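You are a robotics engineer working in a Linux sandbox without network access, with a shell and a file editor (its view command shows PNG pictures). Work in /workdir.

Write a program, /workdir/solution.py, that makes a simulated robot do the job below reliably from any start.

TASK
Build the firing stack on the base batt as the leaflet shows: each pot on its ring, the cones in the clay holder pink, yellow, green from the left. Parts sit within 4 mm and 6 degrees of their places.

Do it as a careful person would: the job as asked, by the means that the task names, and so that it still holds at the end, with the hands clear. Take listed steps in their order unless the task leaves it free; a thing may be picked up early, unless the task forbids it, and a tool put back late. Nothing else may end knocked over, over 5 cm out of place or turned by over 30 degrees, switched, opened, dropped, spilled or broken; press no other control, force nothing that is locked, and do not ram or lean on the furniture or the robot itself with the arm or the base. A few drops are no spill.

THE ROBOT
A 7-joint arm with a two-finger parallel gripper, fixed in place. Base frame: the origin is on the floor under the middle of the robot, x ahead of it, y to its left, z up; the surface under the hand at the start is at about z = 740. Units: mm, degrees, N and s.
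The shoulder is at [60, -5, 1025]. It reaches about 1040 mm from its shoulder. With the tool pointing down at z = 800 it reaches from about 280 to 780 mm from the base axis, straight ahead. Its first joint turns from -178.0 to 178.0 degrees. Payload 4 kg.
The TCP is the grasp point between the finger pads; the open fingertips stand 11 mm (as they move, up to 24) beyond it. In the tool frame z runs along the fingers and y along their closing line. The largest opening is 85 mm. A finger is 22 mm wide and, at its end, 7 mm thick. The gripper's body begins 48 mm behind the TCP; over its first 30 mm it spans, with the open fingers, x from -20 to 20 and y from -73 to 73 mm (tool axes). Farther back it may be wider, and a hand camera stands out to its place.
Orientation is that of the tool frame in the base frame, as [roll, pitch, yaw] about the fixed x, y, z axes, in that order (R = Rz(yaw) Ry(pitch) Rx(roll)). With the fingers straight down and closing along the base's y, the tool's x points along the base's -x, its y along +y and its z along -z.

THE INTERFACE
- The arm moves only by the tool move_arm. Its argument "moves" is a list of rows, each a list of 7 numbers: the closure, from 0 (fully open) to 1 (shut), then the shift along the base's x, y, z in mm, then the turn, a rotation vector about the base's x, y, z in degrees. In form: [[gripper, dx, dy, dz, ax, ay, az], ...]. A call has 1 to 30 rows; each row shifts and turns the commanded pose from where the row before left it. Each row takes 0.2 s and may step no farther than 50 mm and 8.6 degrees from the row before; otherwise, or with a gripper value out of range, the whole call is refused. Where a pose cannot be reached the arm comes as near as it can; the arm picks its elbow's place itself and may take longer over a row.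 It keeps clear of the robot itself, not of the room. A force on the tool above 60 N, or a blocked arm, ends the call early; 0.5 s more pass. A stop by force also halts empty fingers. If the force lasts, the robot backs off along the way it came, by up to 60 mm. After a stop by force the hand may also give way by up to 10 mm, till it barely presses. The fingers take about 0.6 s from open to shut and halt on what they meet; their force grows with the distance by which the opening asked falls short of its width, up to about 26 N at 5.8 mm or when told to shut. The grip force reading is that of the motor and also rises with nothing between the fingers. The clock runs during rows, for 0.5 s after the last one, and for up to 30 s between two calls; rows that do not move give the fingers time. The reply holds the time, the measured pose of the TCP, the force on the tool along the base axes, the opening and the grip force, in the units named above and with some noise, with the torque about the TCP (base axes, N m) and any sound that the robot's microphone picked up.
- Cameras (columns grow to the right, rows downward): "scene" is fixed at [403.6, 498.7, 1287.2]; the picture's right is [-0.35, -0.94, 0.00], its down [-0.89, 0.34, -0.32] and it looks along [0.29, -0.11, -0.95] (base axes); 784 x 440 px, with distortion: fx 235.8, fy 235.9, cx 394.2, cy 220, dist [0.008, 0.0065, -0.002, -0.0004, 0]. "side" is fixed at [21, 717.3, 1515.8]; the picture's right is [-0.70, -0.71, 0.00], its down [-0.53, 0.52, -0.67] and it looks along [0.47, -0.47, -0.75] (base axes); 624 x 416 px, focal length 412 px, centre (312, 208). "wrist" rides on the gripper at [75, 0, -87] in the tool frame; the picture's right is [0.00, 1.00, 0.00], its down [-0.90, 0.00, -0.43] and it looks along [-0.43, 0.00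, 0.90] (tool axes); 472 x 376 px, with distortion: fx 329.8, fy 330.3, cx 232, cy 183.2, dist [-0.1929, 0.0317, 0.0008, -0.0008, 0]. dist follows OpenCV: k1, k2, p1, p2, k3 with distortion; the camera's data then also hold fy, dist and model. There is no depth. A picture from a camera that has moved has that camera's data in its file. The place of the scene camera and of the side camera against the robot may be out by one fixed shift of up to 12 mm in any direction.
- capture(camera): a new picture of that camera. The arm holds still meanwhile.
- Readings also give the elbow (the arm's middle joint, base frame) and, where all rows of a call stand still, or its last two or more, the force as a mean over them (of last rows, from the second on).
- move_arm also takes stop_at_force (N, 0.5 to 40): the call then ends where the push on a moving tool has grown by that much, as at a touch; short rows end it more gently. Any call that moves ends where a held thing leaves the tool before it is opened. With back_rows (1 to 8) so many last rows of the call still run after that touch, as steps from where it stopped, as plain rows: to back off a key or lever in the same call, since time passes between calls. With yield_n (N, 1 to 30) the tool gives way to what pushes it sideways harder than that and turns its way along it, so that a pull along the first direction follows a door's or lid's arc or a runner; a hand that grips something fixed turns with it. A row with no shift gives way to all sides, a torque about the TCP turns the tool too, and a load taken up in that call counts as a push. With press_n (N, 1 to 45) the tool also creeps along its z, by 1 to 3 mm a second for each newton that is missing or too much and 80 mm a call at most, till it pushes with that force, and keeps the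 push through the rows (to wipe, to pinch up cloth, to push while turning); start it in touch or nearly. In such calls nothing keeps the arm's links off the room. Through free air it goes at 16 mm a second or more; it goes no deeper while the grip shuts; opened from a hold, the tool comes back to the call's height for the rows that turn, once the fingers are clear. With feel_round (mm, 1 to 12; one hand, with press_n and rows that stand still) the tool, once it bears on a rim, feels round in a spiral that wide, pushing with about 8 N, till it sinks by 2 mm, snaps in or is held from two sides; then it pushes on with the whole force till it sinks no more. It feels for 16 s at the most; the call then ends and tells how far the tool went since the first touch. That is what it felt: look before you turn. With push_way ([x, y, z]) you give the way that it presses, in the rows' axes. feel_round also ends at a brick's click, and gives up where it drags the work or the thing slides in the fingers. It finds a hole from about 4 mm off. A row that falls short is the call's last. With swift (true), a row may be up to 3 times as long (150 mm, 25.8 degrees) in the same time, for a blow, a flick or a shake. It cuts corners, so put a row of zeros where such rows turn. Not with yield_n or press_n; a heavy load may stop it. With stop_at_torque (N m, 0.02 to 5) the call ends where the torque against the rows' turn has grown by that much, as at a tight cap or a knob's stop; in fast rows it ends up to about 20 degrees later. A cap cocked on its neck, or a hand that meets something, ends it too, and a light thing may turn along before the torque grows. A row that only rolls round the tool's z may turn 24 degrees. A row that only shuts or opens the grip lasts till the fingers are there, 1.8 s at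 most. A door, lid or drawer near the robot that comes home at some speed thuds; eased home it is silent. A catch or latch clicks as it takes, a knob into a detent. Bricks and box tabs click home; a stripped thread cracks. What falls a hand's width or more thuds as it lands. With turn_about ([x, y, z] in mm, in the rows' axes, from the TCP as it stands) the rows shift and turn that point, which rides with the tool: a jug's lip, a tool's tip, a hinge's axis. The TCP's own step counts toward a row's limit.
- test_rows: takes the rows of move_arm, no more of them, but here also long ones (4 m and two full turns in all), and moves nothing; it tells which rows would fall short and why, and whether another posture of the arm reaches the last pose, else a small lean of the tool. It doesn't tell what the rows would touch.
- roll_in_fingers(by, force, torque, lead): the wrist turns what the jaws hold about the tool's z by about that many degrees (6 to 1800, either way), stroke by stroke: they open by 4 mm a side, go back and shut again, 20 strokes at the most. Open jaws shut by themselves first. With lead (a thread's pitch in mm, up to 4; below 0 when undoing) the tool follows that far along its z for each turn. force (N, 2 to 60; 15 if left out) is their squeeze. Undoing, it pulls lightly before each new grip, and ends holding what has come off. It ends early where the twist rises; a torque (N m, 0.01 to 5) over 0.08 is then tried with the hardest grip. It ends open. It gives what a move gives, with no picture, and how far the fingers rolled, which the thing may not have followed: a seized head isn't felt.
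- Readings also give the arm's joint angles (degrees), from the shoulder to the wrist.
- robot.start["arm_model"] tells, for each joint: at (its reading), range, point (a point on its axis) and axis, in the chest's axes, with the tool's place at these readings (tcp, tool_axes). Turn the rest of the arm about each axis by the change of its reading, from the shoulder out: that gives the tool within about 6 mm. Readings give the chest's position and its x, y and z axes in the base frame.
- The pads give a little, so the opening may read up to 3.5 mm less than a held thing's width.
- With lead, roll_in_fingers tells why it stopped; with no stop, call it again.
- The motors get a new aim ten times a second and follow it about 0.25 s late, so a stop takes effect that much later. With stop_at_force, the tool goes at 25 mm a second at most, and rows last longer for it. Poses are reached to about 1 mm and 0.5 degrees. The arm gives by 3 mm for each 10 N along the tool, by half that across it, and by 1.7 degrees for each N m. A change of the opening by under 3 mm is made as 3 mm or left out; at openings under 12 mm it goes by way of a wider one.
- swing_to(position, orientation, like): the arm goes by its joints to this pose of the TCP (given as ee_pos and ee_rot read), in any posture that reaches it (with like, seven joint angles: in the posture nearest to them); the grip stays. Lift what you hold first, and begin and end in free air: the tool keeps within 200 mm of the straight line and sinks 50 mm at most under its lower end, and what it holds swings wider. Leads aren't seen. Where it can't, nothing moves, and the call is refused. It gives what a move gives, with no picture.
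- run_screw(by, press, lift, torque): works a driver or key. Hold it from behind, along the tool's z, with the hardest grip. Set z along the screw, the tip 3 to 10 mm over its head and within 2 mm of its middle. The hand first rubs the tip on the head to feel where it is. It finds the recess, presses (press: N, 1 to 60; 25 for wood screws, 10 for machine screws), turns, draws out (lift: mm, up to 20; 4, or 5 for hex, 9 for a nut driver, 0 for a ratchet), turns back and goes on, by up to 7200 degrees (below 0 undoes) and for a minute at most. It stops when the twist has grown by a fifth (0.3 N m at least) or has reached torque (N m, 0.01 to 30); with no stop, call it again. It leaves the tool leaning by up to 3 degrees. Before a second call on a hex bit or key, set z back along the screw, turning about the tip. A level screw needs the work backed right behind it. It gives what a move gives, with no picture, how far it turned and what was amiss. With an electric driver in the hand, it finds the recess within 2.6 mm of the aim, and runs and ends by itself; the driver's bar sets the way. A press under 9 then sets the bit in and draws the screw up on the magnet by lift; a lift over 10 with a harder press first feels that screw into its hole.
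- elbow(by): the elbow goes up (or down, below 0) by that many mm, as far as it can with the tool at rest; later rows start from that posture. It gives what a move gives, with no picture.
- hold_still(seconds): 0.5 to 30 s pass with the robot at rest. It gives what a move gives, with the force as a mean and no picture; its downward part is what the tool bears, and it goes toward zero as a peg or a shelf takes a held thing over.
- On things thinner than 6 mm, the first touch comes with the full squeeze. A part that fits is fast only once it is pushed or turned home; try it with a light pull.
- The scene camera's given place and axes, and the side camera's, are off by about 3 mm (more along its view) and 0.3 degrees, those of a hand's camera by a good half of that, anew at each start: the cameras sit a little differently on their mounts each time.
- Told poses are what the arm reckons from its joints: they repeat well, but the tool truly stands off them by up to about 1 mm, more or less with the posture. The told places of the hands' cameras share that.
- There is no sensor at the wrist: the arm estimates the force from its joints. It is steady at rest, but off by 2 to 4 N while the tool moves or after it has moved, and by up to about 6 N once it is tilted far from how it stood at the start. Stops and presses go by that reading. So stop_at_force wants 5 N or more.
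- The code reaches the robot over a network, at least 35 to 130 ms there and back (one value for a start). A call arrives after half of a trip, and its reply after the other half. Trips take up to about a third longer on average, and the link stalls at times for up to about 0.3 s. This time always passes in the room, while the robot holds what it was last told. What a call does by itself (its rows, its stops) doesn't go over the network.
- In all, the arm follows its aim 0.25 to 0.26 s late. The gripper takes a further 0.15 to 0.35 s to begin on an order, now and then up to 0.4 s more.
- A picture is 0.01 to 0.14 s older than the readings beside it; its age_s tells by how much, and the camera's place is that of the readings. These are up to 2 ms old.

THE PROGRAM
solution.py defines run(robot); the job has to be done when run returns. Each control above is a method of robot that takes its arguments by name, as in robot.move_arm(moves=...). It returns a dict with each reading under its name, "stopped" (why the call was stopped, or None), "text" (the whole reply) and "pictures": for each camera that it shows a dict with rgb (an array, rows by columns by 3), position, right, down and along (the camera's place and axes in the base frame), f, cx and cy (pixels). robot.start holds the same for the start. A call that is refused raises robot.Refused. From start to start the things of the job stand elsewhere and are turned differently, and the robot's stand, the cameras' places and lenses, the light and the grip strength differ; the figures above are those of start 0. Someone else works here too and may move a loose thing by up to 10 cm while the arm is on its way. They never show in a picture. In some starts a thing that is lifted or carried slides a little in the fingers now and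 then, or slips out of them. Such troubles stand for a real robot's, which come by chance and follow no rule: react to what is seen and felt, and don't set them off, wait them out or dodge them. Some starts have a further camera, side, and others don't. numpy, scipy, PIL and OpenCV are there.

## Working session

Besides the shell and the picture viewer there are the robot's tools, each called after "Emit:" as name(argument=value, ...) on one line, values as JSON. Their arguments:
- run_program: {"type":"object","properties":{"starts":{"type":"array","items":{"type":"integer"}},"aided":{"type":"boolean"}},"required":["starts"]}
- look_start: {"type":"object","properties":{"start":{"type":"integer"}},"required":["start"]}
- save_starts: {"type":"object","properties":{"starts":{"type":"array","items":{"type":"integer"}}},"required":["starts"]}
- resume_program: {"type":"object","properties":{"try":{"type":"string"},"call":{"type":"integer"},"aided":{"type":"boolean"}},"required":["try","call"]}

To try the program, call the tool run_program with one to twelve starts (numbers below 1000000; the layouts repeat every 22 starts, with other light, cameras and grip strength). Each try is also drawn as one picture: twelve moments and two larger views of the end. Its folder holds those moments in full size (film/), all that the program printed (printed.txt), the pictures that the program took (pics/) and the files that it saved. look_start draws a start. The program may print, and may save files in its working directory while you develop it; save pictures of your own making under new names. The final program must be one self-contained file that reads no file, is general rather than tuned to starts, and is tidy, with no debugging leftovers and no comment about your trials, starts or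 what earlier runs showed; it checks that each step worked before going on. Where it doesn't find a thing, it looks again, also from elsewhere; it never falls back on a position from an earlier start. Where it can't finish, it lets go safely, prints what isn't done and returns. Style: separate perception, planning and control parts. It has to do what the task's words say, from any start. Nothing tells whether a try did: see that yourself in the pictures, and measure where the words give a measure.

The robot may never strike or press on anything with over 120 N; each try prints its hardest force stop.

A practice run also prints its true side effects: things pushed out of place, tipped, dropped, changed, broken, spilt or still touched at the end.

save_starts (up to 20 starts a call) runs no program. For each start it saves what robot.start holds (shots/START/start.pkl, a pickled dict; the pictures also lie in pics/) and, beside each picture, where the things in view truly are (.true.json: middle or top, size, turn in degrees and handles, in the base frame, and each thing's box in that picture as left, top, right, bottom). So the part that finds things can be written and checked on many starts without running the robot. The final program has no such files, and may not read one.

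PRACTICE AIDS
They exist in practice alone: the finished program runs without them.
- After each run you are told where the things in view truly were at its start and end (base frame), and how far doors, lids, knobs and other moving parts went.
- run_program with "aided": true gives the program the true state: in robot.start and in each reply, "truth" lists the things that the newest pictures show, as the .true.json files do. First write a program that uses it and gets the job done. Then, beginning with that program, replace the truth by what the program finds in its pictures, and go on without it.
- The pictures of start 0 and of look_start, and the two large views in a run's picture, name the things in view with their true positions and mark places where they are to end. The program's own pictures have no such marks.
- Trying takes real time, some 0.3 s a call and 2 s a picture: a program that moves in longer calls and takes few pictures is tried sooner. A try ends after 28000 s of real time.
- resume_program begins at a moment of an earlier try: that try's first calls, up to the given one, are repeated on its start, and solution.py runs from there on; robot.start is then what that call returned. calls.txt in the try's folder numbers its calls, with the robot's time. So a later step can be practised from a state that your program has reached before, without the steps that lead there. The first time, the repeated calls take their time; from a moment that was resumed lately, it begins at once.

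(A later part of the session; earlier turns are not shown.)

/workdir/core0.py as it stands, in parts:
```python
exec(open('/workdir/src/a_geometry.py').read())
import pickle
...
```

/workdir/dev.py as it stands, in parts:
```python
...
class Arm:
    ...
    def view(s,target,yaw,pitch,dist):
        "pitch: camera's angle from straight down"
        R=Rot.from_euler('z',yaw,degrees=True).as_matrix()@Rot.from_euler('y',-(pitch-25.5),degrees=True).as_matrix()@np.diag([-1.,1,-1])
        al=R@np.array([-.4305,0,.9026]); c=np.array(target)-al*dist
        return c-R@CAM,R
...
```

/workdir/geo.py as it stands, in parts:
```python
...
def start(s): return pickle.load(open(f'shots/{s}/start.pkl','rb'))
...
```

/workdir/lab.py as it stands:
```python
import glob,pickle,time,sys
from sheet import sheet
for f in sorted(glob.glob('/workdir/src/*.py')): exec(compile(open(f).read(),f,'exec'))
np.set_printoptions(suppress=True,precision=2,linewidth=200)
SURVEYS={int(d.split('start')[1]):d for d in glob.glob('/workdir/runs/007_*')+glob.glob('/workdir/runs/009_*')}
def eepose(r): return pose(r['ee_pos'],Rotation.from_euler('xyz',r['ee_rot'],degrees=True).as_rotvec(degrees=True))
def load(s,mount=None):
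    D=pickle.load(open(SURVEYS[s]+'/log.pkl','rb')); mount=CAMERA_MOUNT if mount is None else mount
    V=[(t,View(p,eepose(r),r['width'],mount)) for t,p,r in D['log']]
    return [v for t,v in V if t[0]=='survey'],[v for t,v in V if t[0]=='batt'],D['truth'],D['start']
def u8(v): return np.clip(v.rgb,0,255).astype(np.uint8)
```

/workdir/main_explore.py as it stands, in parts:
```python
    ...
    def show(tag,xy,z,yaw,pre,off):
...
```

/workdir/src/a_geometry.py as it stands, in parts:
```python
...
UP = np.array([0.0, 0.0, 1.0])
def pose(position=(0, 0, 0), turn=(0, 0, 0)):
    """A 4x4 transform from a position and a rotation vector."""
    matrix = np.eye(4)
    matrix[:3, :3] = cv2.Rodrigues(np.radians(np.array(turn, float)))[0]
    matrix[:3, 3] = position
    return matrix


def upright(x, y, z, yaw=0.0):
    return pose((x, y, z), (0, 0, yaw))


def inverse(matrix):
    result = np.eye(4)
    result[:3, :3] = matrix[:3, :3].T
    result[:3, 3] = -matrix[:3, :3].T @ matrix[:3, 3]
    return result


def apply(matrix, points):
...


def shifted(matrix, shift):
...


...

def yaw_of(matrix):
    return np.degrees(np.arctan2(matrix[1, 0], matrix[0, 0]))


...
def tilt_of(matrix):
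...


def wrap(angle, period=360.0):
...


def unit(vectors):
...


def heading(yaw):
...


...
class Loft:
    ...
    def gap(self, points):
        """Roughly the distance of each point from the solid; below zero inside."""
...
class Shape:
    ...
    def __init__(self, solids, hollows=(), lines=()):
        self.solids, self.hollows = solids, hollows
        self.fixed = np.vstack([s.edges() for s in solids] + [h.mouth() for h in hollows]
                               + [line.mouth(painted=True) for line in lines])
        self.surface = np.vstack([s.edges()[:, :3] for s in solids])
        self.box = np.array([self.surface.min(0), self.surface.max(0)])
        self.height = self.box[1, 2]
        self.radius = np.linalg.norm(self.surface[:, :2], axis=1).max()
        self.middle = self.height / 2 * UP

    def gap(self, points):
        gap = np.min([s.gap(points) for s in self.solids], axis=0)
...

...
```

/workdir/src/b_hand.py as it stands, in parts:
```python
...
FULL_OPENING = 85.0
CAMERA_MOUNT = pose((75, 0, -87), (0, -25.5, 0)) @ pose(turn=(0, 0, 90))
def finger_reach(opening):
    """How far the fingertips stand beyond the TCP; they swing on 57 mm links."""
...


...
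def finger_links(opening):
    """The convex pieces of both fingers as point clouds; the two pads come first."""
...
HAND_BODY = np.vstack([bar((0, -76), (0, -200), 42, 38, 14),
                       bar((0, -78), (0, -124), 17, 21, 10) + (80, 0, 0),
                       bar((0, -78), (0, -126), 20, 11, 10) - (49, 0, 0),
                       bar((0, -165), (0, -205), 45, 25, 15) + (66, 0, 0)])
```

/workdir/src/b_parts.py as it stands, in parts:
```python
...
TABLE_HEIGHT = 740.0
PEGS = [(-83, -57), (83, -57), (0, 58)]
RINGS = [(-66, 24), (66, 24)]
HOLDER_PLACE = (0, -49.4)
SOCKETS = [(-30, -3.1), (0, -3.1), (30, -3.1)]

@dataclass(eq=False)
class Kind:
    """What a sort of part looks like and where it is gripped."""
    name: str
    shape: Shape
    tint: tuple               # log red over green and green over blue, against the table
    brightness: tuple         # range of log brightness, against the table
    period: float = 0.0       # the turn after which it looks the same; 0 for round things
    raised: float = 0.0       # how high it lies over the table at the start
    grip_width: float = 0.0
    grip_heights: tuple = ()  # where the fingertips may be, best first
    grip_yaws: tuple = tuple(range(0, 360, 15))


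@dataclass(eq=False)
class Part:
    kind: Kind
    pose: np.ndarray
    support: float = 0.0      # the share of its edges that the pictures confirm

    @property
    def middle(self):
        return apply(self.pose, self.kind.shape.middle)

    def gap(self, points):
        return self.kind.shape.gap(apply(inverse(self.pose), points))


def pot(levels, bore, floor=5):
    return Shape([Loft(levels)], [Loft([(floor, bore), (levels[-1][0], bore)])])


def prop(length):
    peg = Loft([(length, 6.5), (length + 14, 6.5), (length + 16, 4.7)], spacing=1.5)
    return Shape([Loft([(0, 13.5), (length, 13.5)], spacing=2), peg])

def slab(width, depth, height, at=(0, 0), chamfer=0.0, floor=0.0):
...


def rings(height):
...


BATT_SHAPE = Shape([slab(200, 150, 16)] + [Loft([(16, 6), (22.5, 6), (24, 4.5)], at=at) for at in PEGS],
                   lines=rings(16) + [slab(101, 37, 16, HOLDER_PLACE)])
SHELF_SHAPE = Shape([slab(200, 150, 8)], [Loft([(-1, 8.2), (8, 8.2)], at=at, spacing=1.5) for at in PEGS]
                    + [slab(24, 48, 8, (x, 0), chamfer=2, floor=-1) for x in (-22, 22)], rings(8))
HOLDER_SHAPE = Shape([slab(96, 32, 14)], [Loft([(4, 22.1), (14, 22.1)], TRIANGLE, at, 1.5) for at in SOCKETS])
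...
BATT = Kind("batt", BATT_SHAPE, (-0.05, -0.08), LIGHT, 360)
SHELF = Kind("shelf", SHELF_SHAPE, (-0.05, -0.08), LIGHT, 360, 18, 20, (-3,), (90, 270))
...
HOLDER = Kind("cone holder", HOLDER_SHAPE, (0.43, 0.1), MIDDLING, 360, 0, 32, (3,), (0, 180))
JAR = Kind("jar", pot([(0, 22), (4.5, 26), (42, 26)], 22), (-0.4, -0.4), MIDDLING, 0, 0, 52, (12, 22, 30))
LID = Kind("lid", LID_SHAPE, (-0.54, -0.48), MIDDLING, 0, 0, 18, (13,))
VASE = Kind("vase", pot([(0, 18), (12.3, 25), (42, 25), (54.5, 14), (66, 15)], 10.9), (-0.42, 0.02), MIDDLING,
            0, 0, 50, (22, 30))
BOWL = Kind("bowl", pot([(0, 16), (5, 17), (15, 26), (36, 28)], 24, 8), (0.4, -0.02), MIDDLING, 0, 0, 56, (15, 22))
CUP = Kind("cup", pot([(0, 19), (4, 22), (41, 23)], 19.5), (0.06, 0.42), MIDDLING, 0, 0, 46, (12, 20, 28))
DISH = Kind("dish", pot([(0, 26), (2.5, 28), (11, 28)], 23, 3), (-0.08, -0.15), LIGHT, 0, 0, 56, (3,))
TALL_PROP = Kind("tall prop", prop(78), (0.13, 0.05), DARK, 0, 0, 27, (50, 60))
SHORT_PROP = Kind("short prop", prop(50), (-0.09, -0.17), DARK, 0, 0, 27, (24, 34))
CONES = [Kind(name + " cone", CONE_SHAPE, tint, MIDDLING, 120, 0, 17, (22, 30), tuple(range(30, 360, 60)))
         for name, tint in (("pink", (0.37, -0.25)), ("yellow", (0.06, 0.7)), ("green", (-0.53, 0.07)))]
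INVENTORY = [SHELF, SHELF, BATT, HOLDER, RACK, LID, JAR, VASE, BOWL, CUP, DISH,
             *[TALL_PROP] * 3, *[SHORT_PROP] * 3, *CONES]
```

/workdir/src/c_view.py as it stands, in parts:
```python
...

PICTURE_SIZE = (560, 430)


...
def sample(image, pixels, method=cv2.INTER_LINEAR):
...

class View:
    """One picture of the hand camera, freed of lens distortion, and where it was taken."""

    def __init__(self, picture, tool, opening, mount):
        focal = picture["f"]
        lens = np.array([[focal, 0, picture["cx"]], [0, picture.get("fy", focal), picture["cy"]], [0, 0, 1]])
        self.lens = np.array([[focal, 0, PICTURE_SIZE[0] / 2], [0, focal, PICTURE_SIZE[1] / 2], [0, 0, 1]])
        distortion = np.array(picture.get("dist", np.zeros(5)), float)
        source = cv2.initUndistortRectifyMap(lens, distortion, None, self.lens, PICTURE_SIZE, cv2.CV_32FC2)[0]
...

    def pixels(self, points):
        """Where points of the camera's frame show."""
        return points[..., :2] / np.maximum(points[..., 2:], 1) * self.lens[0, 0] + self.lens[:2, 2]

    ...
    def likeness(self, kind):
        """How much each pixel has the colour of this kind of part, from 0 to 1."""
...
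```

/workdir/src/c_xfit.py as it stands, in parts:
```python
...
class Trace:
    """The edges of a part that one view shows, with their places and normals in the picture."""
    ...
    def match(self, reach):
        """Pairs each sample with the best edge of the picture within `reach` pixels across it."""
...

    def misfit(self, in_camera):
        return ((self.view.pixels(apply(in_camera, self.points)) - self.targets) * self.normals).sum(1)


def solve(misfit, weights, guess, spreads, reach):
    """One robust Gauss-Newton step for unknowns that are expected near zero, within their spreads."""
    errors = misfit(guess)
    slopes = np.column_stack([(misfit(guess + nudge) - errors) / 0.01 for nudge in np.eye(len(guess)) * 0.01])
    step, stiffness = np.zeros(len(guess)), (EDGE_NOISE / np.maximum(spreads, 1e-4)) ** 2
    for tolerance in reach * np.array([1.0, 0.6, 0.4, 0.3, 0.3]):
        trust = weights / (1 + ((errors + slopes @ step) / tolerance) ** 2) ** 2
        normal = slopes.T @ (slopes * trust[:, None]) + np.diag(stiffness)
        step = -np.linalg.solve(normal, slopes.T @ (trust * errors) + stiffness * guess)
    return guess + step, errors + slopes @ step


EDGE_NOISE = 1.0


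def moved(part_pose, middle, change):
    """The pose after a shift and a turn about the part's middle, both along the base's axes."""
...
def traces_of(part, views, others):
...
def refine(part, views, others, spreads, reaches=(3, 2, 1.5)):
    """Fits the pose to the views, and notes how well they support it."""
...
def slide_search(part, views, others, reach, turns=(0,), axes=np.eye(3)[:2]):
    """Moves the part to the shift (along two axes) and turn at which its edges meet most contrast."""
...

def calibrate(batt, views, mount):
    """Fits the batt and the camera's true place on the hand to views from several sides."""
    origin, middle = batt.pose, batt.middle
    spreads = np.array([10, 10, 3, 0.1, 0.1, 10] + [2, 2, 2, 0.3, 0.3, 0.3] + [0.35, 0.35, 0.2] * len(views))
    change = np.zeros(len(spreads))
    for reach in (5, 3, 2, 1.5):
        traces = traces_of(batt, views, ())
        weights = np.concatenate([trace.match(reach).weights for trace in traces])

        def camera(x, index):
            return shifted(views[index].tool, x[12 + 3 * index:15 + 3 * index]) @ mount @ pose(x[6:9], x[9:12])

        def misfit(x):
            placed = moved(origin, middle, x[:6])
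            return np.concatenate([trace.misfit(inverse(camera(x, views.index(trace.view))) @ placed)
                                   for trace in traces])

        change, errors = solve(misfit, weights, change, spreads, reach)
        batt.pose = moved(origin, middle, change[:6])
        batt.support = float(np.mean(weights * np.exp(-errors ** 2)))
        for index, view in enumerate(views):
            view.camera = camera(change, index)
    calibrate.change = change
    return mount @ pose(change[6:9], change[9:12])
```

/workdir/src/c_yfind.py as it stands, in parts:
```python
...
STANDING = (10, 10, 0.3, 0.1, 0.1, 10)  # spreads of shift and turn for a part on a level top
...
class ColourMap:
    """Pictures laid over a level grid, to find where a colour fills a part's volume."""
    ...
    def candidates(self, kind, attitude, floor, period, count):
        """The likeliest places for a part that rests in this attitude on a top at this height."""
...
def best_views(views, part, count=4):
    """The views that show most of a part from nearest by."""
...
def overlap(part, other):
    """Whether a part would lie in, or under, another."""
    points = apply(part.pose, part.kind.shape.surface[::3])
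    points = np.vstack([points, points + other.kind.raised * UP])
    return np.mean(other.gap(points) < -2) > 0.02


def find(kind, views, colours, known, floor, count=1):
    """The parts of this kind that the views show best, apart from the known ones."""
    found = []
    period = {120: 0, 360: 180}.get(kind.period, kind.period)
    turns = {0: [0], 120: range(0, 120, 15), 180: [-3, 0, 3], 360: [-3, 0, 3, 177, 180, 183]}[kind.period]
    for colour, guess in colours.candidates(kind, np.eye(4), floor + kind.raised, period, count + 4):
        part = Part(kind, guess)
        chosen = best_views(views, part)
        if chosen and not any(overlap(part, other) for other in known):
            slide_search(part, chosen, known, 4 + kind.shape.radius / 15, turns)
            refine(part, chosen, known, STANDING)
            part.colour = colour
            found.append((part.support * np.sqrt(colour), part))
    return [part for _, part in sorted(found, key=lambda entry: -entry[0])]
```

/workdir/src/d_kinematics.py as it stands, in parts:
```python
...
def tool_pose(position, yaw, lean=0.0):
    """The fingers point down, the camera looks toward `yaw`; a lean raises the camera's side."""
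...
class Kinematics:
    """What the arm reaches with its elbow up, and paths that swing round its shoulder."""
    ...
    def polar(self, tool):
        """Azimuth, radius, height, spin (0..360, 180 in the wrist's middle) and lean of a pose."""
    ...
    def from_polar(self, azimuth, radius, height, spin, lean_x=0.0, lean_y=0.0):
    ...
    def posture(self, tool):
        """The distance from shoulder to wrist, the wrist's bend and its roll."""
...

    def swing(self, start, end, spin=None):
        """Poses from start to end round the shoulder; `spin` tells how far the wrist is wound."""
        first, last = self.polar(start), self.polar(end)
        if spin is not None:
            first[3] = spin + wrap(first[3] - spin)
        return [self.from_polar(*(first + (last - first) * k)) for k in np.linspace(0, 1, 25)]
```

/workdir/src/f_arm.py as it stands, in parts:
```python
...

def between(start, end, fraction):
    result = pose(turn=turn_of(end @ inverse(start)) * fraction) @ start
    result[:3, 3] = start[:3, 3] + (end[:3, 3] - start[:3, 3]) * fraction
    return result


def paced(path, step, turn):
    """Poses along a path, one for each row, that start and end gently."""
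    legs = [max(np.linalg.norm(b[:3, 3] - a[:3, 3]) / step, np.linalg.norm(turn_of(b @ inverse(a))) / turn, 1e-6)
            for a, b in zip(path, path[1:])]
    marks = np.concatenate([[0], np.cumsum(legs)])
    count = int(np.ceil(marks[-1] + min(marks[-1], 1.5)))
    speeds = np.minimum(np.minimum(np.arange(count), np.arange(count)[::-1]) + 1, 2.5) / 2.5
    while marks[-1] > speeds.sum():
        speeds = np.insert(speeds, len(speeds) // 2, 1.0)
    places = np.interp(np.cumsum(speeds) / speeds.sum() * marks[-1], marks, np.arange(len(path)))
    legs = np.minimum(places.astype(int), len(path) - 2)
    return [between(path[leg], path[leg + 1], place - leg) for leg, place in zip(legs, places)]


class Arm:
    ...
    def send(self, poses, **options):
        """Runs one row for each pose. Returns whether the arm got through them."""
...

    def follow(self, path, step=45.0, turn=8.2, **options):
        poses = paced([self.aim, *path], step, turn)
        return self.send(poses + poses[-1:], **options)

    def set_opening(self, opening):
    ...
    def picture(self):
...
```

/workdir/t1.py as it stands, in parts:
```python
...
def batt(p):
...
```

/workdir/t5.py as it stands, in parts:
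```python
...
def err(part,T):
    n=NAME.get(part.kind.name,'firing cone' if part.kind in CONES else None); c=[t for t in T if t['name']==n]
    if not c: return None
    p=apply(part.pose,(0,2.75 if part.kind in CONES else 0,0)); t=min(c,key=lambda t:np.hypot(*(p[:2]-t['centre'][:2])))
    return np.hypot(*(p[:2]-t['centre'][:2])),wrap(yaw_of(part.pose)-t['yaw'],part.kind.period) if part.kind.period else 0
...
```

```bash
cd /workdir && python3 - <<'EOF'
s=open('src/c_view.py').read()
a=s.index("class View:"); b=s.index("    def pixels(self")
s=s[:a]+'''@dataclass
class Eye:
    """How the camera truly sits on the hand, and its true focal length over the told one."""
    mount: np.ndarray
    zoom: float = 1.0


class View:
    """One picture of the hand camera, freed of lens distortion, and where it was taken."""

    def __init__(self, picture, tool, opening, eye):
        self.tool, self.eye, self.focal = tool, eye, picture["f"]
        told = np.array([[self.focal, 0, picture["cx"] - 0.5], [0, picture.get("fy", self.focal), picture["cy"] - 0.5],
                         [0, 0, 1]])
        distortion = np.array(picture.get("dist", np.zeros(5)), float)
        ideal = np.array([[self.focal, 0, PICTURE_MIDDLE[0]], [0, self.focal, PICTURE_MIDDLE[1]], [0, 0, 1]])
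        source = cv2.initUndistortRectifyMap(told, distortion, None, ideal, PICTURE_SIZE, cv2.CV_32FC2)[0]
        smooth = cv2.GaussianBlur(picture["rgb"].astype(np.float32), (0, 0), 0.7)
        self.rgb = cv2.remap(smooth, source, None, cv2.INTER_CUBIC, borderMode=cv2.BORDER_REPLICATE)
        self.free = ((source > 2) & (source < np.array(smooth.shape[1::-1]) - 3)).all(-1).astype(np.float32)
        for link in finger_links(round(opening)):
            hull = cv2.convexHull(self.pixels(apply(inverse(eye.mount), link)).round().astype(np.int32))
            cv2.fillConvexPoly(self.free, hull, 0)
            cv2.polylines(self.free, [hull], True, 0, 5)

    @property
    def camera(self):
        return self.tool @ self.eye.mount

    @property
    def lens(self):
        focal = self.focal * self.eye.zoom
        return np.array([[focal, 0, PICTURE_MIDDLE[0]], [0, focal, PICTURE_MIDDLE[1]], [0, 0, 1]])

'''+s[b:]
s=s.replace("* self.lens[0, 0] + self.lens[:2, 2]","* (self.focal * self.eye.zoom) + PICTURE_MIDDLE").replace("PICTURE_SIZE = (560, 430)","PICTURE_SIZE = (560, 430)\nPICTURE_MIDDLE = np.array(PICTURE_SIZE) / 2")
open('src/c_view.py','w').write(s)

s=open('src/c_xfit.py').read()
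s=s[:s.index("def calibrate(")]+'''def calibrate(batt, views, eye):
    """Fits the batt and the camera's true place and focal length to views from several sides."""
    origin, middle, mount = shifted(batt.pose, (TABLE_HEIGHT - batt.pose[2, 3]) * UP), batt.middle, eye.mount
    spreads = np.array([10, 10, 0.8, 0.1, 0.1, 10, 2, 2, 2, 0.3, 0.3, 0.3, 0.6] + [0.35, 0.35, 0.2] * len(views))
    change = np.zeros(len(spreads))

    def adopt(x):
        batt.pose, eye.mount, eye.zoom = moved(origin, middle, x[:6]), mount @ pose(x[6:9], x[9:12]), 1 + x[12] / 100

    def misfit(x):
        adopt(x)
        sway = dict(zip(views, x[13:].reshape(-1, 3)))
        return np.concatenate([trace.misfit(inverse(trace.view.camera) @ shifted(batt.pose, sway[trace.view]))
                               for trace in traces])

    for reach in (6, 4, 3, 2):
        traces = [trace.match(reach) for trace in traces_of(batt, views, ())]
        change, _ = solve(misfit, np.concatenate([trace.weights for trace in traces]), change, spreads, reach)
        adopt(change)
'''
s=s.replace("\n\nEDGE_NOISE = 1.0\n","").replace("(EDGE_NOISE / np.maximum(spreads, 1e-4)) ** 2","1 / spreads ** 2")
s=s.replace('''    def misfit(self, in_camera):''','''    def tinted(self):
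        """The share of the edges that have the part's colour on one side."""
        sides = self.pixels + self.normals * np.array([-3, -1.5, 1.5, 3])[:, None, None]
        return float(sample(self.view.likeness(self.part.kind), sides).max(0).mean())

    def misfit(self, in_camera):''')
open('src/c_xfit.py','w').write(s)

s=open('src/c_yfind.py').read()
s=s[:s.index("def find(kind")]+'''class Scene:
    """The parts that have been found, and where they stand."""

    def __init__(self):
        self.eye = Eye(CAMERA_MOUNT)
        self.table = TABLE_HEIGHT
        self.parts = []

    def discover(self, kinds, colours):
        """Adds one part for each of these kinds that the pictures show. Returns the new parts."""
        found = []
        for kind in dict.fromkeys(kinds):
            wanted = kinds.count(kind)
            for worth, part in sorted(self.guesses(kind, colours, wanted + 4), key=lambda entry: -entry[0]):
                if wanted and worth > 0.12 and not any(overlap(part, other) for other in self.parts):
                    part.worth = worth
                    self.parts.append(part)
                    found.append(part)
                    wanted -= 1
        return found

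    def guesses(self, kind, colours, count):
        period = {120: 0, 360: 180}.get(kind.period, kind.period)
        turns = {0: [0], 120: range(0, 120, 15), 180: [-3, 0, 3], 360: [-3, 0, 3, 177, 180, 183]}[kind.period]
        for colour, guess in colours.candidates(kind, np.eye(4), self.table + kind.raised, period, count):
            part = Part(kind, guess)
            views = best_views(colours.views, part)
            if views and not any(overlap(part, other) for other in self.parts):
                slide_search(part, views, self.parts, 4 + kind.shape.radius / 15, turns)
                yield colour * refine(part, views, self.parts, STANDING).support, part

    def track(self, part, views, spreads, reach=0.0, turns=(0,), axes=np.eye(3)[:2]):
        """Follows a part from where it was last known. Returns whether the views confirm it."""
        others = [other for other in self.parts if other is not part]
        trials = [refine(Part(part.kind, part.pose), views, others, spreads)]
        if reach:
            searched = slide_search(Part(part.kind, part.pose), views, others, reach, turns, axes)
            trials.append(refine(searched, views, others, spreads))
        best = max(trials, key=lambda trial: trial.support - 0.02 * trials.index(trial))
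        tint = max((trace.tinted() for trace in traces_of(best, views, others)), default=0)
        part.support, part.tint = best.support, tint
        if best.support < 0.35 or tint < 0.25:
            return False
        part.pose = best.pose
        return True

    def in_plain_sight(self, part, view):
        trace = Trace(view, part, self.parts)
        return len(trace) > max(30, 0.7 * trace.in_sight)
'''
open('src/c_yfind.py','w').write(s)

s=open('src/b_parts.py').read()
s=s.replace("rings(16) + [slab(101, 37, 16, HOLDER_PLACE)]","rings(17.2) + [slab(101, 37, 17.2, HOLDER_PLACE)]").replace("rings(8))","rings(9.2))").replace("(-66, 24), (66, 24)","(-66.2, 24.2), (66.2, 24.2)").replace("-49.4","-49.2")
s+='''

@dataclass(eq=False)
class Step:
    """One part of the leaflet: its place in the frame of an earlier part."""
    name: str
    kind: Kind
    base: str
    place: tuple
    entry: float = 0.0  # how far it sinks onto a peg or into a socket


CORNERS = ("left", "right", "back")
STEPS = [
    Step("holder", HOLDER, "batt", (*HOLDER_PLACE, 16)),
    *[Step(kind.name, kind, "holder", (*socket, 4), 10) for kind, socket in zip(CONES, SOCKETS)],
    Step("jar", JAR, "batt", (*RINGS[0], 16)),
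    Step("vase", VASE, "batt", (*RINGS[1], 16)),
    Step("lid", LID, "jar", (0, 0, 35), 7),
    *[Step(corner + " tall prop", TALL_PROP, "batt", (*peg, 16), 8) for corner, peg in zip(CORNERS, PEGS)],
    Step("lower shelf", SHELF, "batt", (0, 0, 94), 16),
    Step("dish", DISH, "lower shelf", (*RINGS[0], 8)),
    Step("cup", CUP, "lower shelf", (*RINGS[1], 8)),
    Step("bowl", BOWL, "dish", (0, 0, 3), 8),
    *[Step(corner + " short prop", SHORT_PROP, corner + " tall prop", (0, 0, 86), 8) for corner in CORNERS],
    Step("top shelf", SHELF, "lower shelf", (0, 0, 58), 16),
]
'''
open('src/b_parts.py','w').write(s)

s=open('src/d_kinematics.py').read()
s=s.replace('''    def swing(self''','''    def strain(self, tool):
        """Zero for an easy pose, about one near the arm's limits, infinite beyond them."""
        span, bend, roll = self.posture(tool)
        spin = self.polar(tool)[3] - 180
        if not 290 < span < 722 or not 8 < bend < 112 or max(abs(roll), abs(spin)) > 158:
            return np.inf
        beyond = ((span - 680) / 40, (330 - span) / 40, (28 - bend) / 15, (max(abs(roll), abs(spin)) - 110) / 35)
        return float(np.sum(np.maximum(beyond, 0) ** 2))

    def drawn_in(self, tool):
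        """The pose, drawn toward the shoulder until the arm reaches it."""
        outward = unit((tool[:3, 3] - self.shoulder) * (1, 1, 0))
        for _ in range(60):
            if self.posture(tool)[0] < 722:
                break
            tool = shifted(tool, -4 * outward)
        return tool

    def swing(self''')
open('src/d_kinematics.py','w').write(s)
s=open('lab.py').read()
s=s.replace("mount=CAMERA_MOUNT if mount is None else mount","mount=mount or Eye(CAMERA_MOUNT)")
open('lab.py','w').write(s)
EOF
cat > src/e_planner.py <<'EOF'
# ======================================================================================
# Planning: grasps, routes and viewpoints
# ======================================================================================

APPROACH = 65.0       # how far before a grasp the hand stops to look
LIFT = 28.0           # how far a part goes straight up or down over its place
RELEASE_PLAY = 9.0    # by how much the fingers open to let go
LEANS = (0, 12, 22, 32, 42)


def hand_points(opening):
    return np.vstack([*finger_links(round(opening)), HAND_BODY])


def backed(tool, distance):
    return shifted(tool, -distance * tool[:3, 2])


def nearest_twin(goal, actual, period):
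    """Of the poses in which a symmetric part fills its place, the one nearest to the actual pose."""
    turn = yaw_of(inverse(goal) @ actual)
    return goal @ upright(0, 0, 0, turn - wrap(turn, period) if period else turn)


@dataclass
class Grasp:
    """The tool's pose in the part's frame, the opening on the way in, and the part's final pose."""
    grip: np.ndarray
    opening: float
    goal: np.ndarray
    cost: float


class Planner:
    def __init__(self, kinematics, scene):
        self.arm, self.scene = kinematics, scene

    def clearance(self, points, ignored=(), horizon=30.0):
        """The least distance from these points to any part."""
        least, low, high = horizon, points.min(0), points.max(0)
        for part in self.scene.parts:
            shape = part.kind.shape
            if part in ignored or np.linalg.norm(part.middle - np.clip(part.middle, low, high)) > shape.bound + least:
                continue
            local = apply(inverse(part.pose), points)
            local = local[((local > shape.box[0] - least) & (local < shape.box[1] + least)).all(1)]
            if len(local):
                least = min(least, shape.gap(local).min())
        return least

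    def crowding(self, part, placed, tool, opening):
        """Zero where the hand has room to come and go; infinite where it would touch something."""
        hand = apply(tool, hand_points(opening))
        way = np.vstack([hand - tool[:3, 2] * back for back in (0, 12, 30, APPROACH)])
        room = min(self.clearance(way, (part,)), 4 * (hand[:, 2].min() - self.scene.table))
        own = part.kind.shape.gap(apply(inverse(placed), way)).min()
        if room < 1.5 or own < 0.8:
            return np.inf
        outward = unit((placed[:3, 3] - self.arm.shoulder) * (1, 1, 0))
        overhang = ((hand - placed[:3, 3]) @ outward - 0.58 * (hand[:, 2] - self.scene.table)).max()
        overhang *= np.linalg.norm((placed[:3, 3] - self.arm.shoulder)[:2]) > 600
        return (max(12 - room, 0) / 5) ** 2 + (max(overhang - part.kind.shape.radius - 10, 0) / 15) ** 2

    def pick_cost(self, part, grip):
        """The cost of taking a part by this grip, and the opening for it."""
        tool, kind = part.pose @ grip, part.kind
        strain = max(self.arm.strain(tool), self.arm.strain(shifted(tool, LIFT * UP)),
                     self.arm.strain(backed(tool, APPROACH)))
        if strain == np.inf:
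            return np.inf, 0.0
        openings = [min(kind.grip_width + play, FULL_OPENING) for play in ((10,) if kind is SHELF else (22, 11))]
        return min((strain + self.crowding(part, part.pose, tool, opening) + 0.7 * rank, opening)
                   for rank, opening in enumerate(openings))

    def place_cost(self, part, goal, grip):
        tool = goal @ grip
        strain = max(self.arm.strain(tool), self.arm.strain(shifted(tool, 2 * LIFT * UP)),
                     self.arm.strain(backed(tool, APPROACH)))
        if strain == np.inf:
            return np.inf
        return strain + self.crowding(part, goal, tool, part.kind.grip_width + RELEASE_PLAY)

    def grasp(self, part, goal):
        """The best grasp by which the part can be both taken and set down at the goal, or None."""
        kind, best = part.kind, Grasp(None, 0, None, np.inf)
        reach = finger_reach(kind.grip_width)
        for (rank, height), lean in itertools.product(enumerate(kind.grip_heights), LEANS):
            base_cost = 0.8 * rank + (lean / 25) ** 2
            if base_cost > best.cost:
                continue
            rise = height + reach * np.cos(np.radians(lean)) + 11 * np.sin(np.radians(lean))
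            grips = {yaw: tool_pose((0, 0, rise), yaw, lean) @ pose((kind.grip_shift(yaw), 0, 0)) for yaw in kind.grip_yaws}
            picks = {yaw: self.pick_cost(part, grip) for yaw, grip in grips.items()}
            if base_cost + min(picks.values())[0] > best.cost or min(picks.values())[0] == np.inf:
                continue
            places = {yaw: self.place_cost(part, goal, grip) for yaw, grip in grips.items()}
            for first, second in itertools.product(grips, grips):
                if kind.period and (second - first) % kind.period:
                    continue
                spins = [self.arm.polar(tool)[3] for tool in (part.pose @ grips[first], goal @ grips[second])] \
                    if picks[first][0] + places[second] + base_cost < best.cost else None
                if spins:
                    cost = base_cost + picks[first][0] + places[second] + abs(spins[0] - spins[1]) / 400 + abs(spins[0] - 180) / 600
                    if cost < best.cost:
                        best = Grasp(grips[first], picks[first][1], goal @ upright(0, 0, 0, second - first), cost)
        return best if best.cost < np.inf else None

    def route(self, start, end, spin, opening, load=None):
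        """Legs that lead up, round the shoulder and down, over all that stands in between."""
        body = hand_points(opening)[::3]
        if load:
            body = np.vstack([body, apply(inverse(start) @ load.pose, load.kind.shape.surface[::2])])

        def room(poses):
            return min(self.clearance(apply(tool, body), (load,), 22) for tool in poses)

        needed, best = min(room([start, end]), 21) - 1, (-np.inf, None)
        swing = self.arm.swing(start, end, spin)
        for height in np.arange(min(start[2, 3], end[2, 3]), self.scene.table + 380, 20):
            raised = [self.arm.drawn_in(shifted(tool, max(height - tool[2, 3], 0) * UP)) for tool in swing]
            legs = [[self.arm.drawn_in(between(start, raised[0], k)) for k in (0.25, 0.5, 0.75, 1)], raised[1:],
                    [self.arm.drawn_in(between(raised[-1], end, k)) for k in (0.25, 0.5, 0.75)] + [end]]
            slack = min(room(legs[0] + legs[2]) - needed, room(legs[1]) - (needed if close(start, end) else 20))
            best = max(best, (slack, legs), key=lambda entry: entry[0])
            if slack >= 0:
                break
        return best[1] or [swing[1:]]

    def viewpoint(self, target, distance, spin):
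        """A pose from which the camera has the target in the free part of its picture."""
        azimuth = self.arm.polar(tool_pose(target, 0))[0]
        sight = CAMERA_MOUNT[:3, 3] + distance * unit(np.array([-0.3, 0, 1]))
        options = []
        for lean in (0, 10, 20, 30, 40, 50, -10, -20):
            tool = self.arm.from_polar(azimuth, 0, 0, spin, 0, -lean)
            tool[:3, 3] = target - tool[:3, :3] @ sight
            options.append((self.arm.strain(tool) + abs(lean) / 40, tool))
        return self.arm.drawn_in(min(options, key=lambda option: option[0])[1])


def close(start, end):
    return np.linalg.norm(start[:2, 3] - end[:2, 3]) < 25
EOF
python3 - <<'EOF'
s=open('/workdir/src/e_planner.py').read()
s=s.replace(" @ pose((kind.grip_shift(yaw), 0, 0))","")
open('/workdir/src/e_planner.py','w').write(s)
s=open('/workdir/src/a_geometry.py').read()
s=s.replace("        self.middle = self.height / 2 * UP\n","        self.middle = self.height / 2 * UP\n        self.bound = np.hypot(self.radius, self.height / 2)\n")
f=open('/workdir/src/f_arm.py').read()
a=f.index("def between("); b=f.index("def paced(")
s=s.replace("def yaw_of(",f[a:b]+"def yaw_of(")
open('/workdir/src/a_geometry.py','w').write(s)
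f=f[:a]+f[b:]
f=f.replace('''    def follow(self, path, step=45.0, turn=8.2, **options):
        poses = paced([self.aim, *path], step, turn)
        return self.send(poses + poses[-1:], **options)
''','''    def follow(self, *legs, step=45.0, **options):
        """Goes along each leg, a list of poses, slowing at its end."""
        poses = [self.aim]
        for leg in legs:
            poses += paced([poses[-1], *leg], step, 8.2)
        return self.send(poses[1:] + poses[-1:], **options)
''').replace("    count = int(np.ceil(marks[-1] + min(marks[-1], 1.5)))","    if marks[-1] < 1e-3:\n        return []\n    count = int(np.ceil(marks[-1] + min(marks[-1], 1.5)))")
open('/workdir/src/f_arm.py','w').write(f)
EOF
cat > t7.py <<'EOF'
from lab import *
from t5 import err
def world(s):
    S=Scene(); V,B,T,st=load(s,S.eye); mid=np.mean([v.camera[:3,3] for v in V],0); C=ColourMap(V,mid,700,2.5)
    S.discover([SHELF,SHELF,BATT],C); batt=S.parts[-1]; calibrate(batt,B+best_views(V,batt),S.eye); S.table=batt.pose[2,3]; S.parts=[batt]
    S.discover([k for k in INVENTORY if k is not BATT],ColourMap(V+B,batt.middle,680,2.5))
    return S,V,B,T,st
if __name__=='__main__':
  for s in map(int,sys.argv[1:]):
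    t0=time.time(); S,V,B,T,st=world(s); E=[(err(p,T),p.kind.name) for p in S.parts if err(p,T)]
    print(s,len(S.parts),f'{time.time()-t0:.0f}s z {S.table:.1f} zoom {S.eye.zoom:.4f}','worst',[(n,round(e[0],1),round(e[1])) for e,n in sorted(E)[-3:]],'weak',[(p.kind.name,round(p.worth,2)) for p in sorted(S.parts,key=lambda p:p.worth)[:3]])
    P=Planner(Kinematics(st),S); named={'batt':S.parts[0]}; out=[]; t0=time.time()
    for step in STEPS:
        goal=named[step.base].pose@pose(step.place); part=[p for p in S.parts if p.kind is step.kind and p not in named.values()][0]
        g=P.grasp(part,goal); named[step.name]=part
        out.append(f'{step.name[-6:]}:'+('NONE' if g is None else f'{g.cost:.1f}/{180-tilt_of(g.grip):.0f}')); part.pose=goal
    print('   ',f'{time.time()-t0:.0f}s',' '.join(out))
EOF
(python3 t7.py 0 1 2 3 5 8 > /tmp/o1 2>&1 & python3 t7.py 10 11 14 16 19 > /tmp/o2 2>&1; wait; cat /tmp/o1 /tmp/o2 | sed 's/np.float64//g')
```

```text
0 20 15s z 739.0 zoom 0.9950 worst [('pink cone', (4.3), 0), ('green cone', (5.9), 1), ('yellow cone', (294.8), -21)] weak [('yellow cone', 0.13), ('vase', 0.21), ('tall prop', 0.3)]
    4s holder:4.4/0 k cone:0.1/0 w cone:5.6/0 n cone:1.5/0 jar:0.0/0 vase:0.1/0 lid:1.3/0 l prop:0.0/0 l prop:0.0/0 l prop:0.0/0  shelf:0.3/0 dish:2.0/0 cup:0.0/0 bowl:0.1/0 t prop:0.1/0 t prop:0.4/0 t prop:2.6/12  shelf:0.9/0
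1 20 15s z 739.4 zoom 0.9955 worst [('green cone', (2.5), 8), ('pink cone', (4.1), 0), ('yellow cone', (4.2), 1)] weak [('vase', 0.16), ('cup', 0.19), ('tall prop', 0.19)]
    4s holder:2.7/0 k cone:0.9/0 w cone:1.0/0 n cone:1.4/12 jar:0.0/0 vase:0.0/0 lid:1.5/12 l prop:0.0/0 l prop:0.0/0 l prop:0.0/0  shelf:0.1/0 dish:3.9/32 cup:0.1/0 bowl:0.2/0 t prop:0.0/0 t prop:0.0/0 t prop:0.0/0  shelf:0.9/22
2 20 14s z 739.3 zoom 0.9948 worst [('pink cone', (1.8), 0), ('green cone', (3.5), 1), ('yellow cone', (5.6), 1)] weak [('vase', 0.25), ('bowl', 0.28), ('tall prop', 0.3)]
    5s holder:3.8/12 k cone:2.1/32 w cone:1.2/12 n cone:5.6/22 jar:0.0/0 vase:0.0/0 lid:1.3/0 l prop:0.0/0 l prop:0.1/0 l prop:0.2/12  shelf:NONE dish:2.0/0 cup:0.0/0 bowl:0.2/0 t prop:0.0/0 t prop:0.1/0 t prop:0.0/0  shelf:0.4/0
3 20 14s z 739.8 zoom 0.9977 worst [('tall prop', (1.2), 0), ('yellow cone', (3.4), 2), ('green cone', (4.4), 1)] weak [('cup', 0.18), ('vase', 0.23), ('bowl', 0.24)]
    4s holder:3.5/12 k cone:0.2/0 w cone:1.0/0 n cone:1.0/0 jar:0.0/0 vase:0.0/0 lid:1.3/0 l prop:1.0/22 l prop:0.0/0 l prop:0.0/0  shelf:0.2/0 dish:2.2/0 cup:3.7/12 bowl:0.5/0 t prop:0.0/0 t prop:0.0/0 t prop:0.1/0  shelf:0.1/0
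5 20 12s z 739.9 zoom 0.9957 worst [('jar', (2.5), 0), ('pink cone', (3.6), 0), ('green cone', (3.7), 0)] weak [('vase', 0.21), ('jar', 0.29), ('cup', 0.29)]
    3s holder:4.9/22 k cone:0.6/0 w cone:3.2/22 n cone:1.4/12 jar:0.8/22 vase:0.1/0 lid:1.9/12 l prop:0.0/0 l prop:1.3/22 l prop:0.2/12  shelf:0.1/0 dish:1.9/0 cup:0.0/0 bowl:0.1/0 t prop:0.0/0 t prop:0.0/0 t prop:0.1/0  shelf:1.7/22
8 20 12s z 739.3 zoom 0.9946 worst [('green cone', (3.2), 0), ('yellow cone', (4.2), -1), ('pink cone', (4.3), 1)] weak [('vase', 0.23), ('cup', 0.26), ('tall prop', 0.32)]
    4s holder:3.8/0 k cone:0.0/0 w cone:1.2/12 n cone:2.0/12 jar:0.0/0 vase:0.0/0 lid:1.3/0 l prop:0.8/12 l prop:0.0/0 l prop:0.0/0  shelf:0.1/0 dish:1.9/0 cup:0.2/0 bowl:0.2/0 t prop:0.7/12 t prop:0.1/0 t prop:0.2/0  shelf:0.9/22
10 20 16s z 739.8 zoom 0.9958 worst [('shelf', (1.3), 0), ('pink cone', (4.0), 2), ('yellow cone', (4.5), 1)] weak [('cup', 0.22), ('vase', 0.23), ('tall prop', 0.28)]
    6s holder:2.9/0 k cone:0.1/0 w cone:1.3/12 n cone:3.0/22 jar:0.0/0 vase:0.0/0 lid:1.4/0 l prop:0.0/0 l prop:0.3/12 l prop:0.0/0  shelf:0.1/0 dish:1.9/0 cup:0.3/0 bowl:0.2/0 t prop:0.0/0 t prop:1.6/12 t prop:1.3/0  shelf:1.1/22
11 20 15s z 740.2 zoom 0.9965 worst [('short prop', (1.1), 0), ('tall prop', (1.2), 0), ('yellow cone', (4.7), 2)] weak [('vase', 0.22), ('cup', 0.29), ('batt', 0.31)]
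    4s holder:3.0/0 k cone:0.3/0 w cone:1.0/0 n cone:1.1/12 jar:0.1/0 vase:0.0/0 lid:1.3/0 l prop:0.0/0 l prop:0.0/0 l prop:0.0/0  shelf:0.2/0 dish:2.3/12 cup:0.0/0 bowl:0.1/0 t prop:0.1/0 t prop:0.0/0 t prop:0.0/0  shelf:0.3/0
14 20 15s z 739.2 zoom 0.9942 worst [('tall prop', (3.9), 0), ('jar', (3.9), 0), ('pink cone', (4.0), 0)] weak [('vase', 0.21), ('cup', 0.23), ('tall prop', 0.24)]
    5s holder:7.0/0 k cone:0.2/0 w cone:1.2/12 n cone:1.4/12 jar:3.8/42 vase:0.0/0 lid:1.3/0 l prop:0.0/0 l prop:0.3/12 l prop:1.2/22  shelf:0.1/0 dish:1.9/0 cup:0.2/0 bowl:0.4/0 t prop:0.0/0 t prop:0.1/0 t prop:0.2/0  shelf:0.9/22
16 20 14s z 739.4 zoom 0.9945 worst [('pink cone', (1.8), 3), ('lid', (2.9), 0), ('yellow cone', (3.6), -3)] weak [('cup', 0.24), ('vase', 0.25), ('jar', 0.32)]
    4s holder:5.0/12 k cone:1.9/12 w cone:2.1/12 n cone:1.4/12 jar:0.2/12 vase:0.0/0 lid:3.3/32 l prop:0.0/0 l prop:0.3/12 l prop:0.0/0  shelf:0.1/0 dish:2.1/0 cup:0.3/0 bowl:0.5/0 t prop:0.0/0 t prop:0.1/0 t prop:0.2/0  shelf:1.0/22
19 20 13s z 739.5 zoom 0.9942 worst [('green cone', (4.3), 0), ('pink cone', (5.2), 2), ('yellow cone', (6.7), 1)] weak [('vase', 0.22), ('tall prop', 0.3), ('cup', 0.32)]
    4s holder:2.7/0 k cone:0.1/0 w cone:1.0/0 n cone:1.3/12 jar:0.0/0 vase:0.0/0 lid:1.3/0 l prop:0.0/0 l prop:0.1/0 l prop:0.0/0  shelf:0.1/0 dish:2.6/12 cup:0.0/0 bowl:0.2/0 t prop:0.0/0 t prop:0.2/12 t prop:1.8/22  shelf:0.1/0
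```

```bash
cd /workdir && python3 - <<'EOF'
s=open('src/e_planner.py').read()
a=s.index("    def grasp(self"); b=s.index("    def route(self")
s=s[:a]+'''    def grasp(self, part, goal):
        """The best grasp by which the part can be both taken and set down at the goal, or None."""
        kind, best = part.kind, Grasp(None, 0, None, np.inf)
        for (rank, height), lean in itertools.product(enumerate(kind.grip_heights), LEANS):
            style = 0.8 * rank + (lean / 25) ** 2
            if style > best.cost:
                continue
            grips = {yaw: grip_on(kind, height, yaw, lean) for yaw in kind.grip_yaws}
            picks = {yaw: self.pick_cost(part, grip) for yaw, grip in grips.items()}
            if style + min(picks.values())[0] >= best.cost:
                continue
            places = {yaw: self.place_cost(part, goal, grip) for yaw, grip in grips.items()}
            spins = [{yaw: self.arm.polar(at @ grip)[3] for yaw, grip in grips.items()} for at in (part.pose, goal)]
            for first, second in itertools.product(grips, grips):
                turning = abs(spins[0][first] - spins[1][second]) / 400 + abs(spins[0][first] - 180) / 600
                cost = style + picks[first][0] + places[second] + turning
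                if cost < best.cost and not (kind.period and (second - first) % kind.period):
                    best = Grasp(grips[first], picks[first][1], goal @ upright(0, 0, 0, second - first), cost)
        return best if best.cost < np.inf else None

'''+s[b:]
s=s.replace('''def nearest_twin''','''def grip_on(kind, height, yaw, lean):
    """The tool in the part's frame, with the pads across its axis and their lowest corners at `height`."""
    bite = min(12.0, (kind.shape.height - height) / 2)
    level = height + bite * np.cos(np.radians(lean)) + 11 * abs(np.sin(np.radians(lean)))
    return backed(tool_pose((0, 0, level), yaw, lean), finger_reach(kind.grip_width) - bite)


def nearest_twin''')
open('src/e_planner.py','w').write(s)
s=open('src/c_yfind.py').read()
s=s.replace("np.mean(other.gap(points) < -2) > 0.02","np.mean(other.gap(points) < -3) > 0.03")
open('src/c_yfind.py','w').write(s)
s=open('t5.py').read()
s=s.replace("p=apply(part.pose,(0,2.75 if part.kind in CONES else 0,0)); t=min(c,key=lambda t:np.hypot(*(p[:2]-t['centre'][:2])))","p=part.pose[:3,3]; t=min(c,key=lambda t:np.hypot(*(p[:2]-t['centre'][:2])))\n    if part.kind in CONES: p=p+2.75*heading(t['yaw']+90)")
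open('t5.py','w').write(s)
EOF
python3 t7.py 0 2 14| sed 's/np.float64//g'
```

```text
0 20 12s z 739.0 zoom 0.9950 worst [('shelf', (1.7), 0), ('short prop', (2.1), 0), ('yellow cone', (4.1), -22)] weak [('vase', 0.21), ('tall prop', 0.3), ('batt', 0.31)]
    4s holder:4.4/0 k cone:0.1/0 w cone:1.0/0 n cone:1.5/0 jar:0.0/0 vase:0.1/0 lid:1.3/0 l prop:0.0/0 l prop:0.0/0 l prop:0.0/0  shelf:0.3/0 dish:2.0/0 cup:0.0/0 bowl:0.1/0 t prop:0.1/0 t prop:0.4/0 t prop:2.5/12  shelf:0.9/0
2 20 12s z 739.3 zoom 0.9948 worst [('pink cone', (1.8), 0), ('green cone', (2.3), 1), ('yellow cone', (2.4), 1)] weak [('vase', 0.25), ('bowl', 0.28), ('tall prop', 0.3)]
    4s holder:3.7/12 k cone:2.0/22 w cone:1.0/12 n cone:2.8/22 jar:0.0/0 vase:0.0/0 lid:1.3/0 l prop:0.0/0 l prop:0.1/0 l prop:0.2/12  shelf:1.9/22 dish:2.0/0 cup:0.0/0 bowl:0.2/0 t prop:0.0/0 t prop:0.1/0 t prop:0.0/0  shelf:0.4/0
14 20 13s z 739.2 zoom 0.9942 worst [('tall prop', (3.2), 0), ('tall prop', (3.9), 0), ('jar', (3.9), 0)] weak [('vase', 0.21), ('cup', 0.23), ('tall prop', 0.24)]
    4s holder:6.3/12 k cone:0.2/0 w cone:1.1/12 n cone:1.6/12 jar:3.7/42 vase:0.0/0 lid:1.3/0 l prop:0.0/0 l prop:0.3/12 l prop:1.1/22  shelf:0.1/0 dish:1.9/0 cup:0.2/0 bowl:0.4/0 t prop:0.0/0 t prop:0.1/0 t prop:0.2/0  shelf:0.9/22
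```

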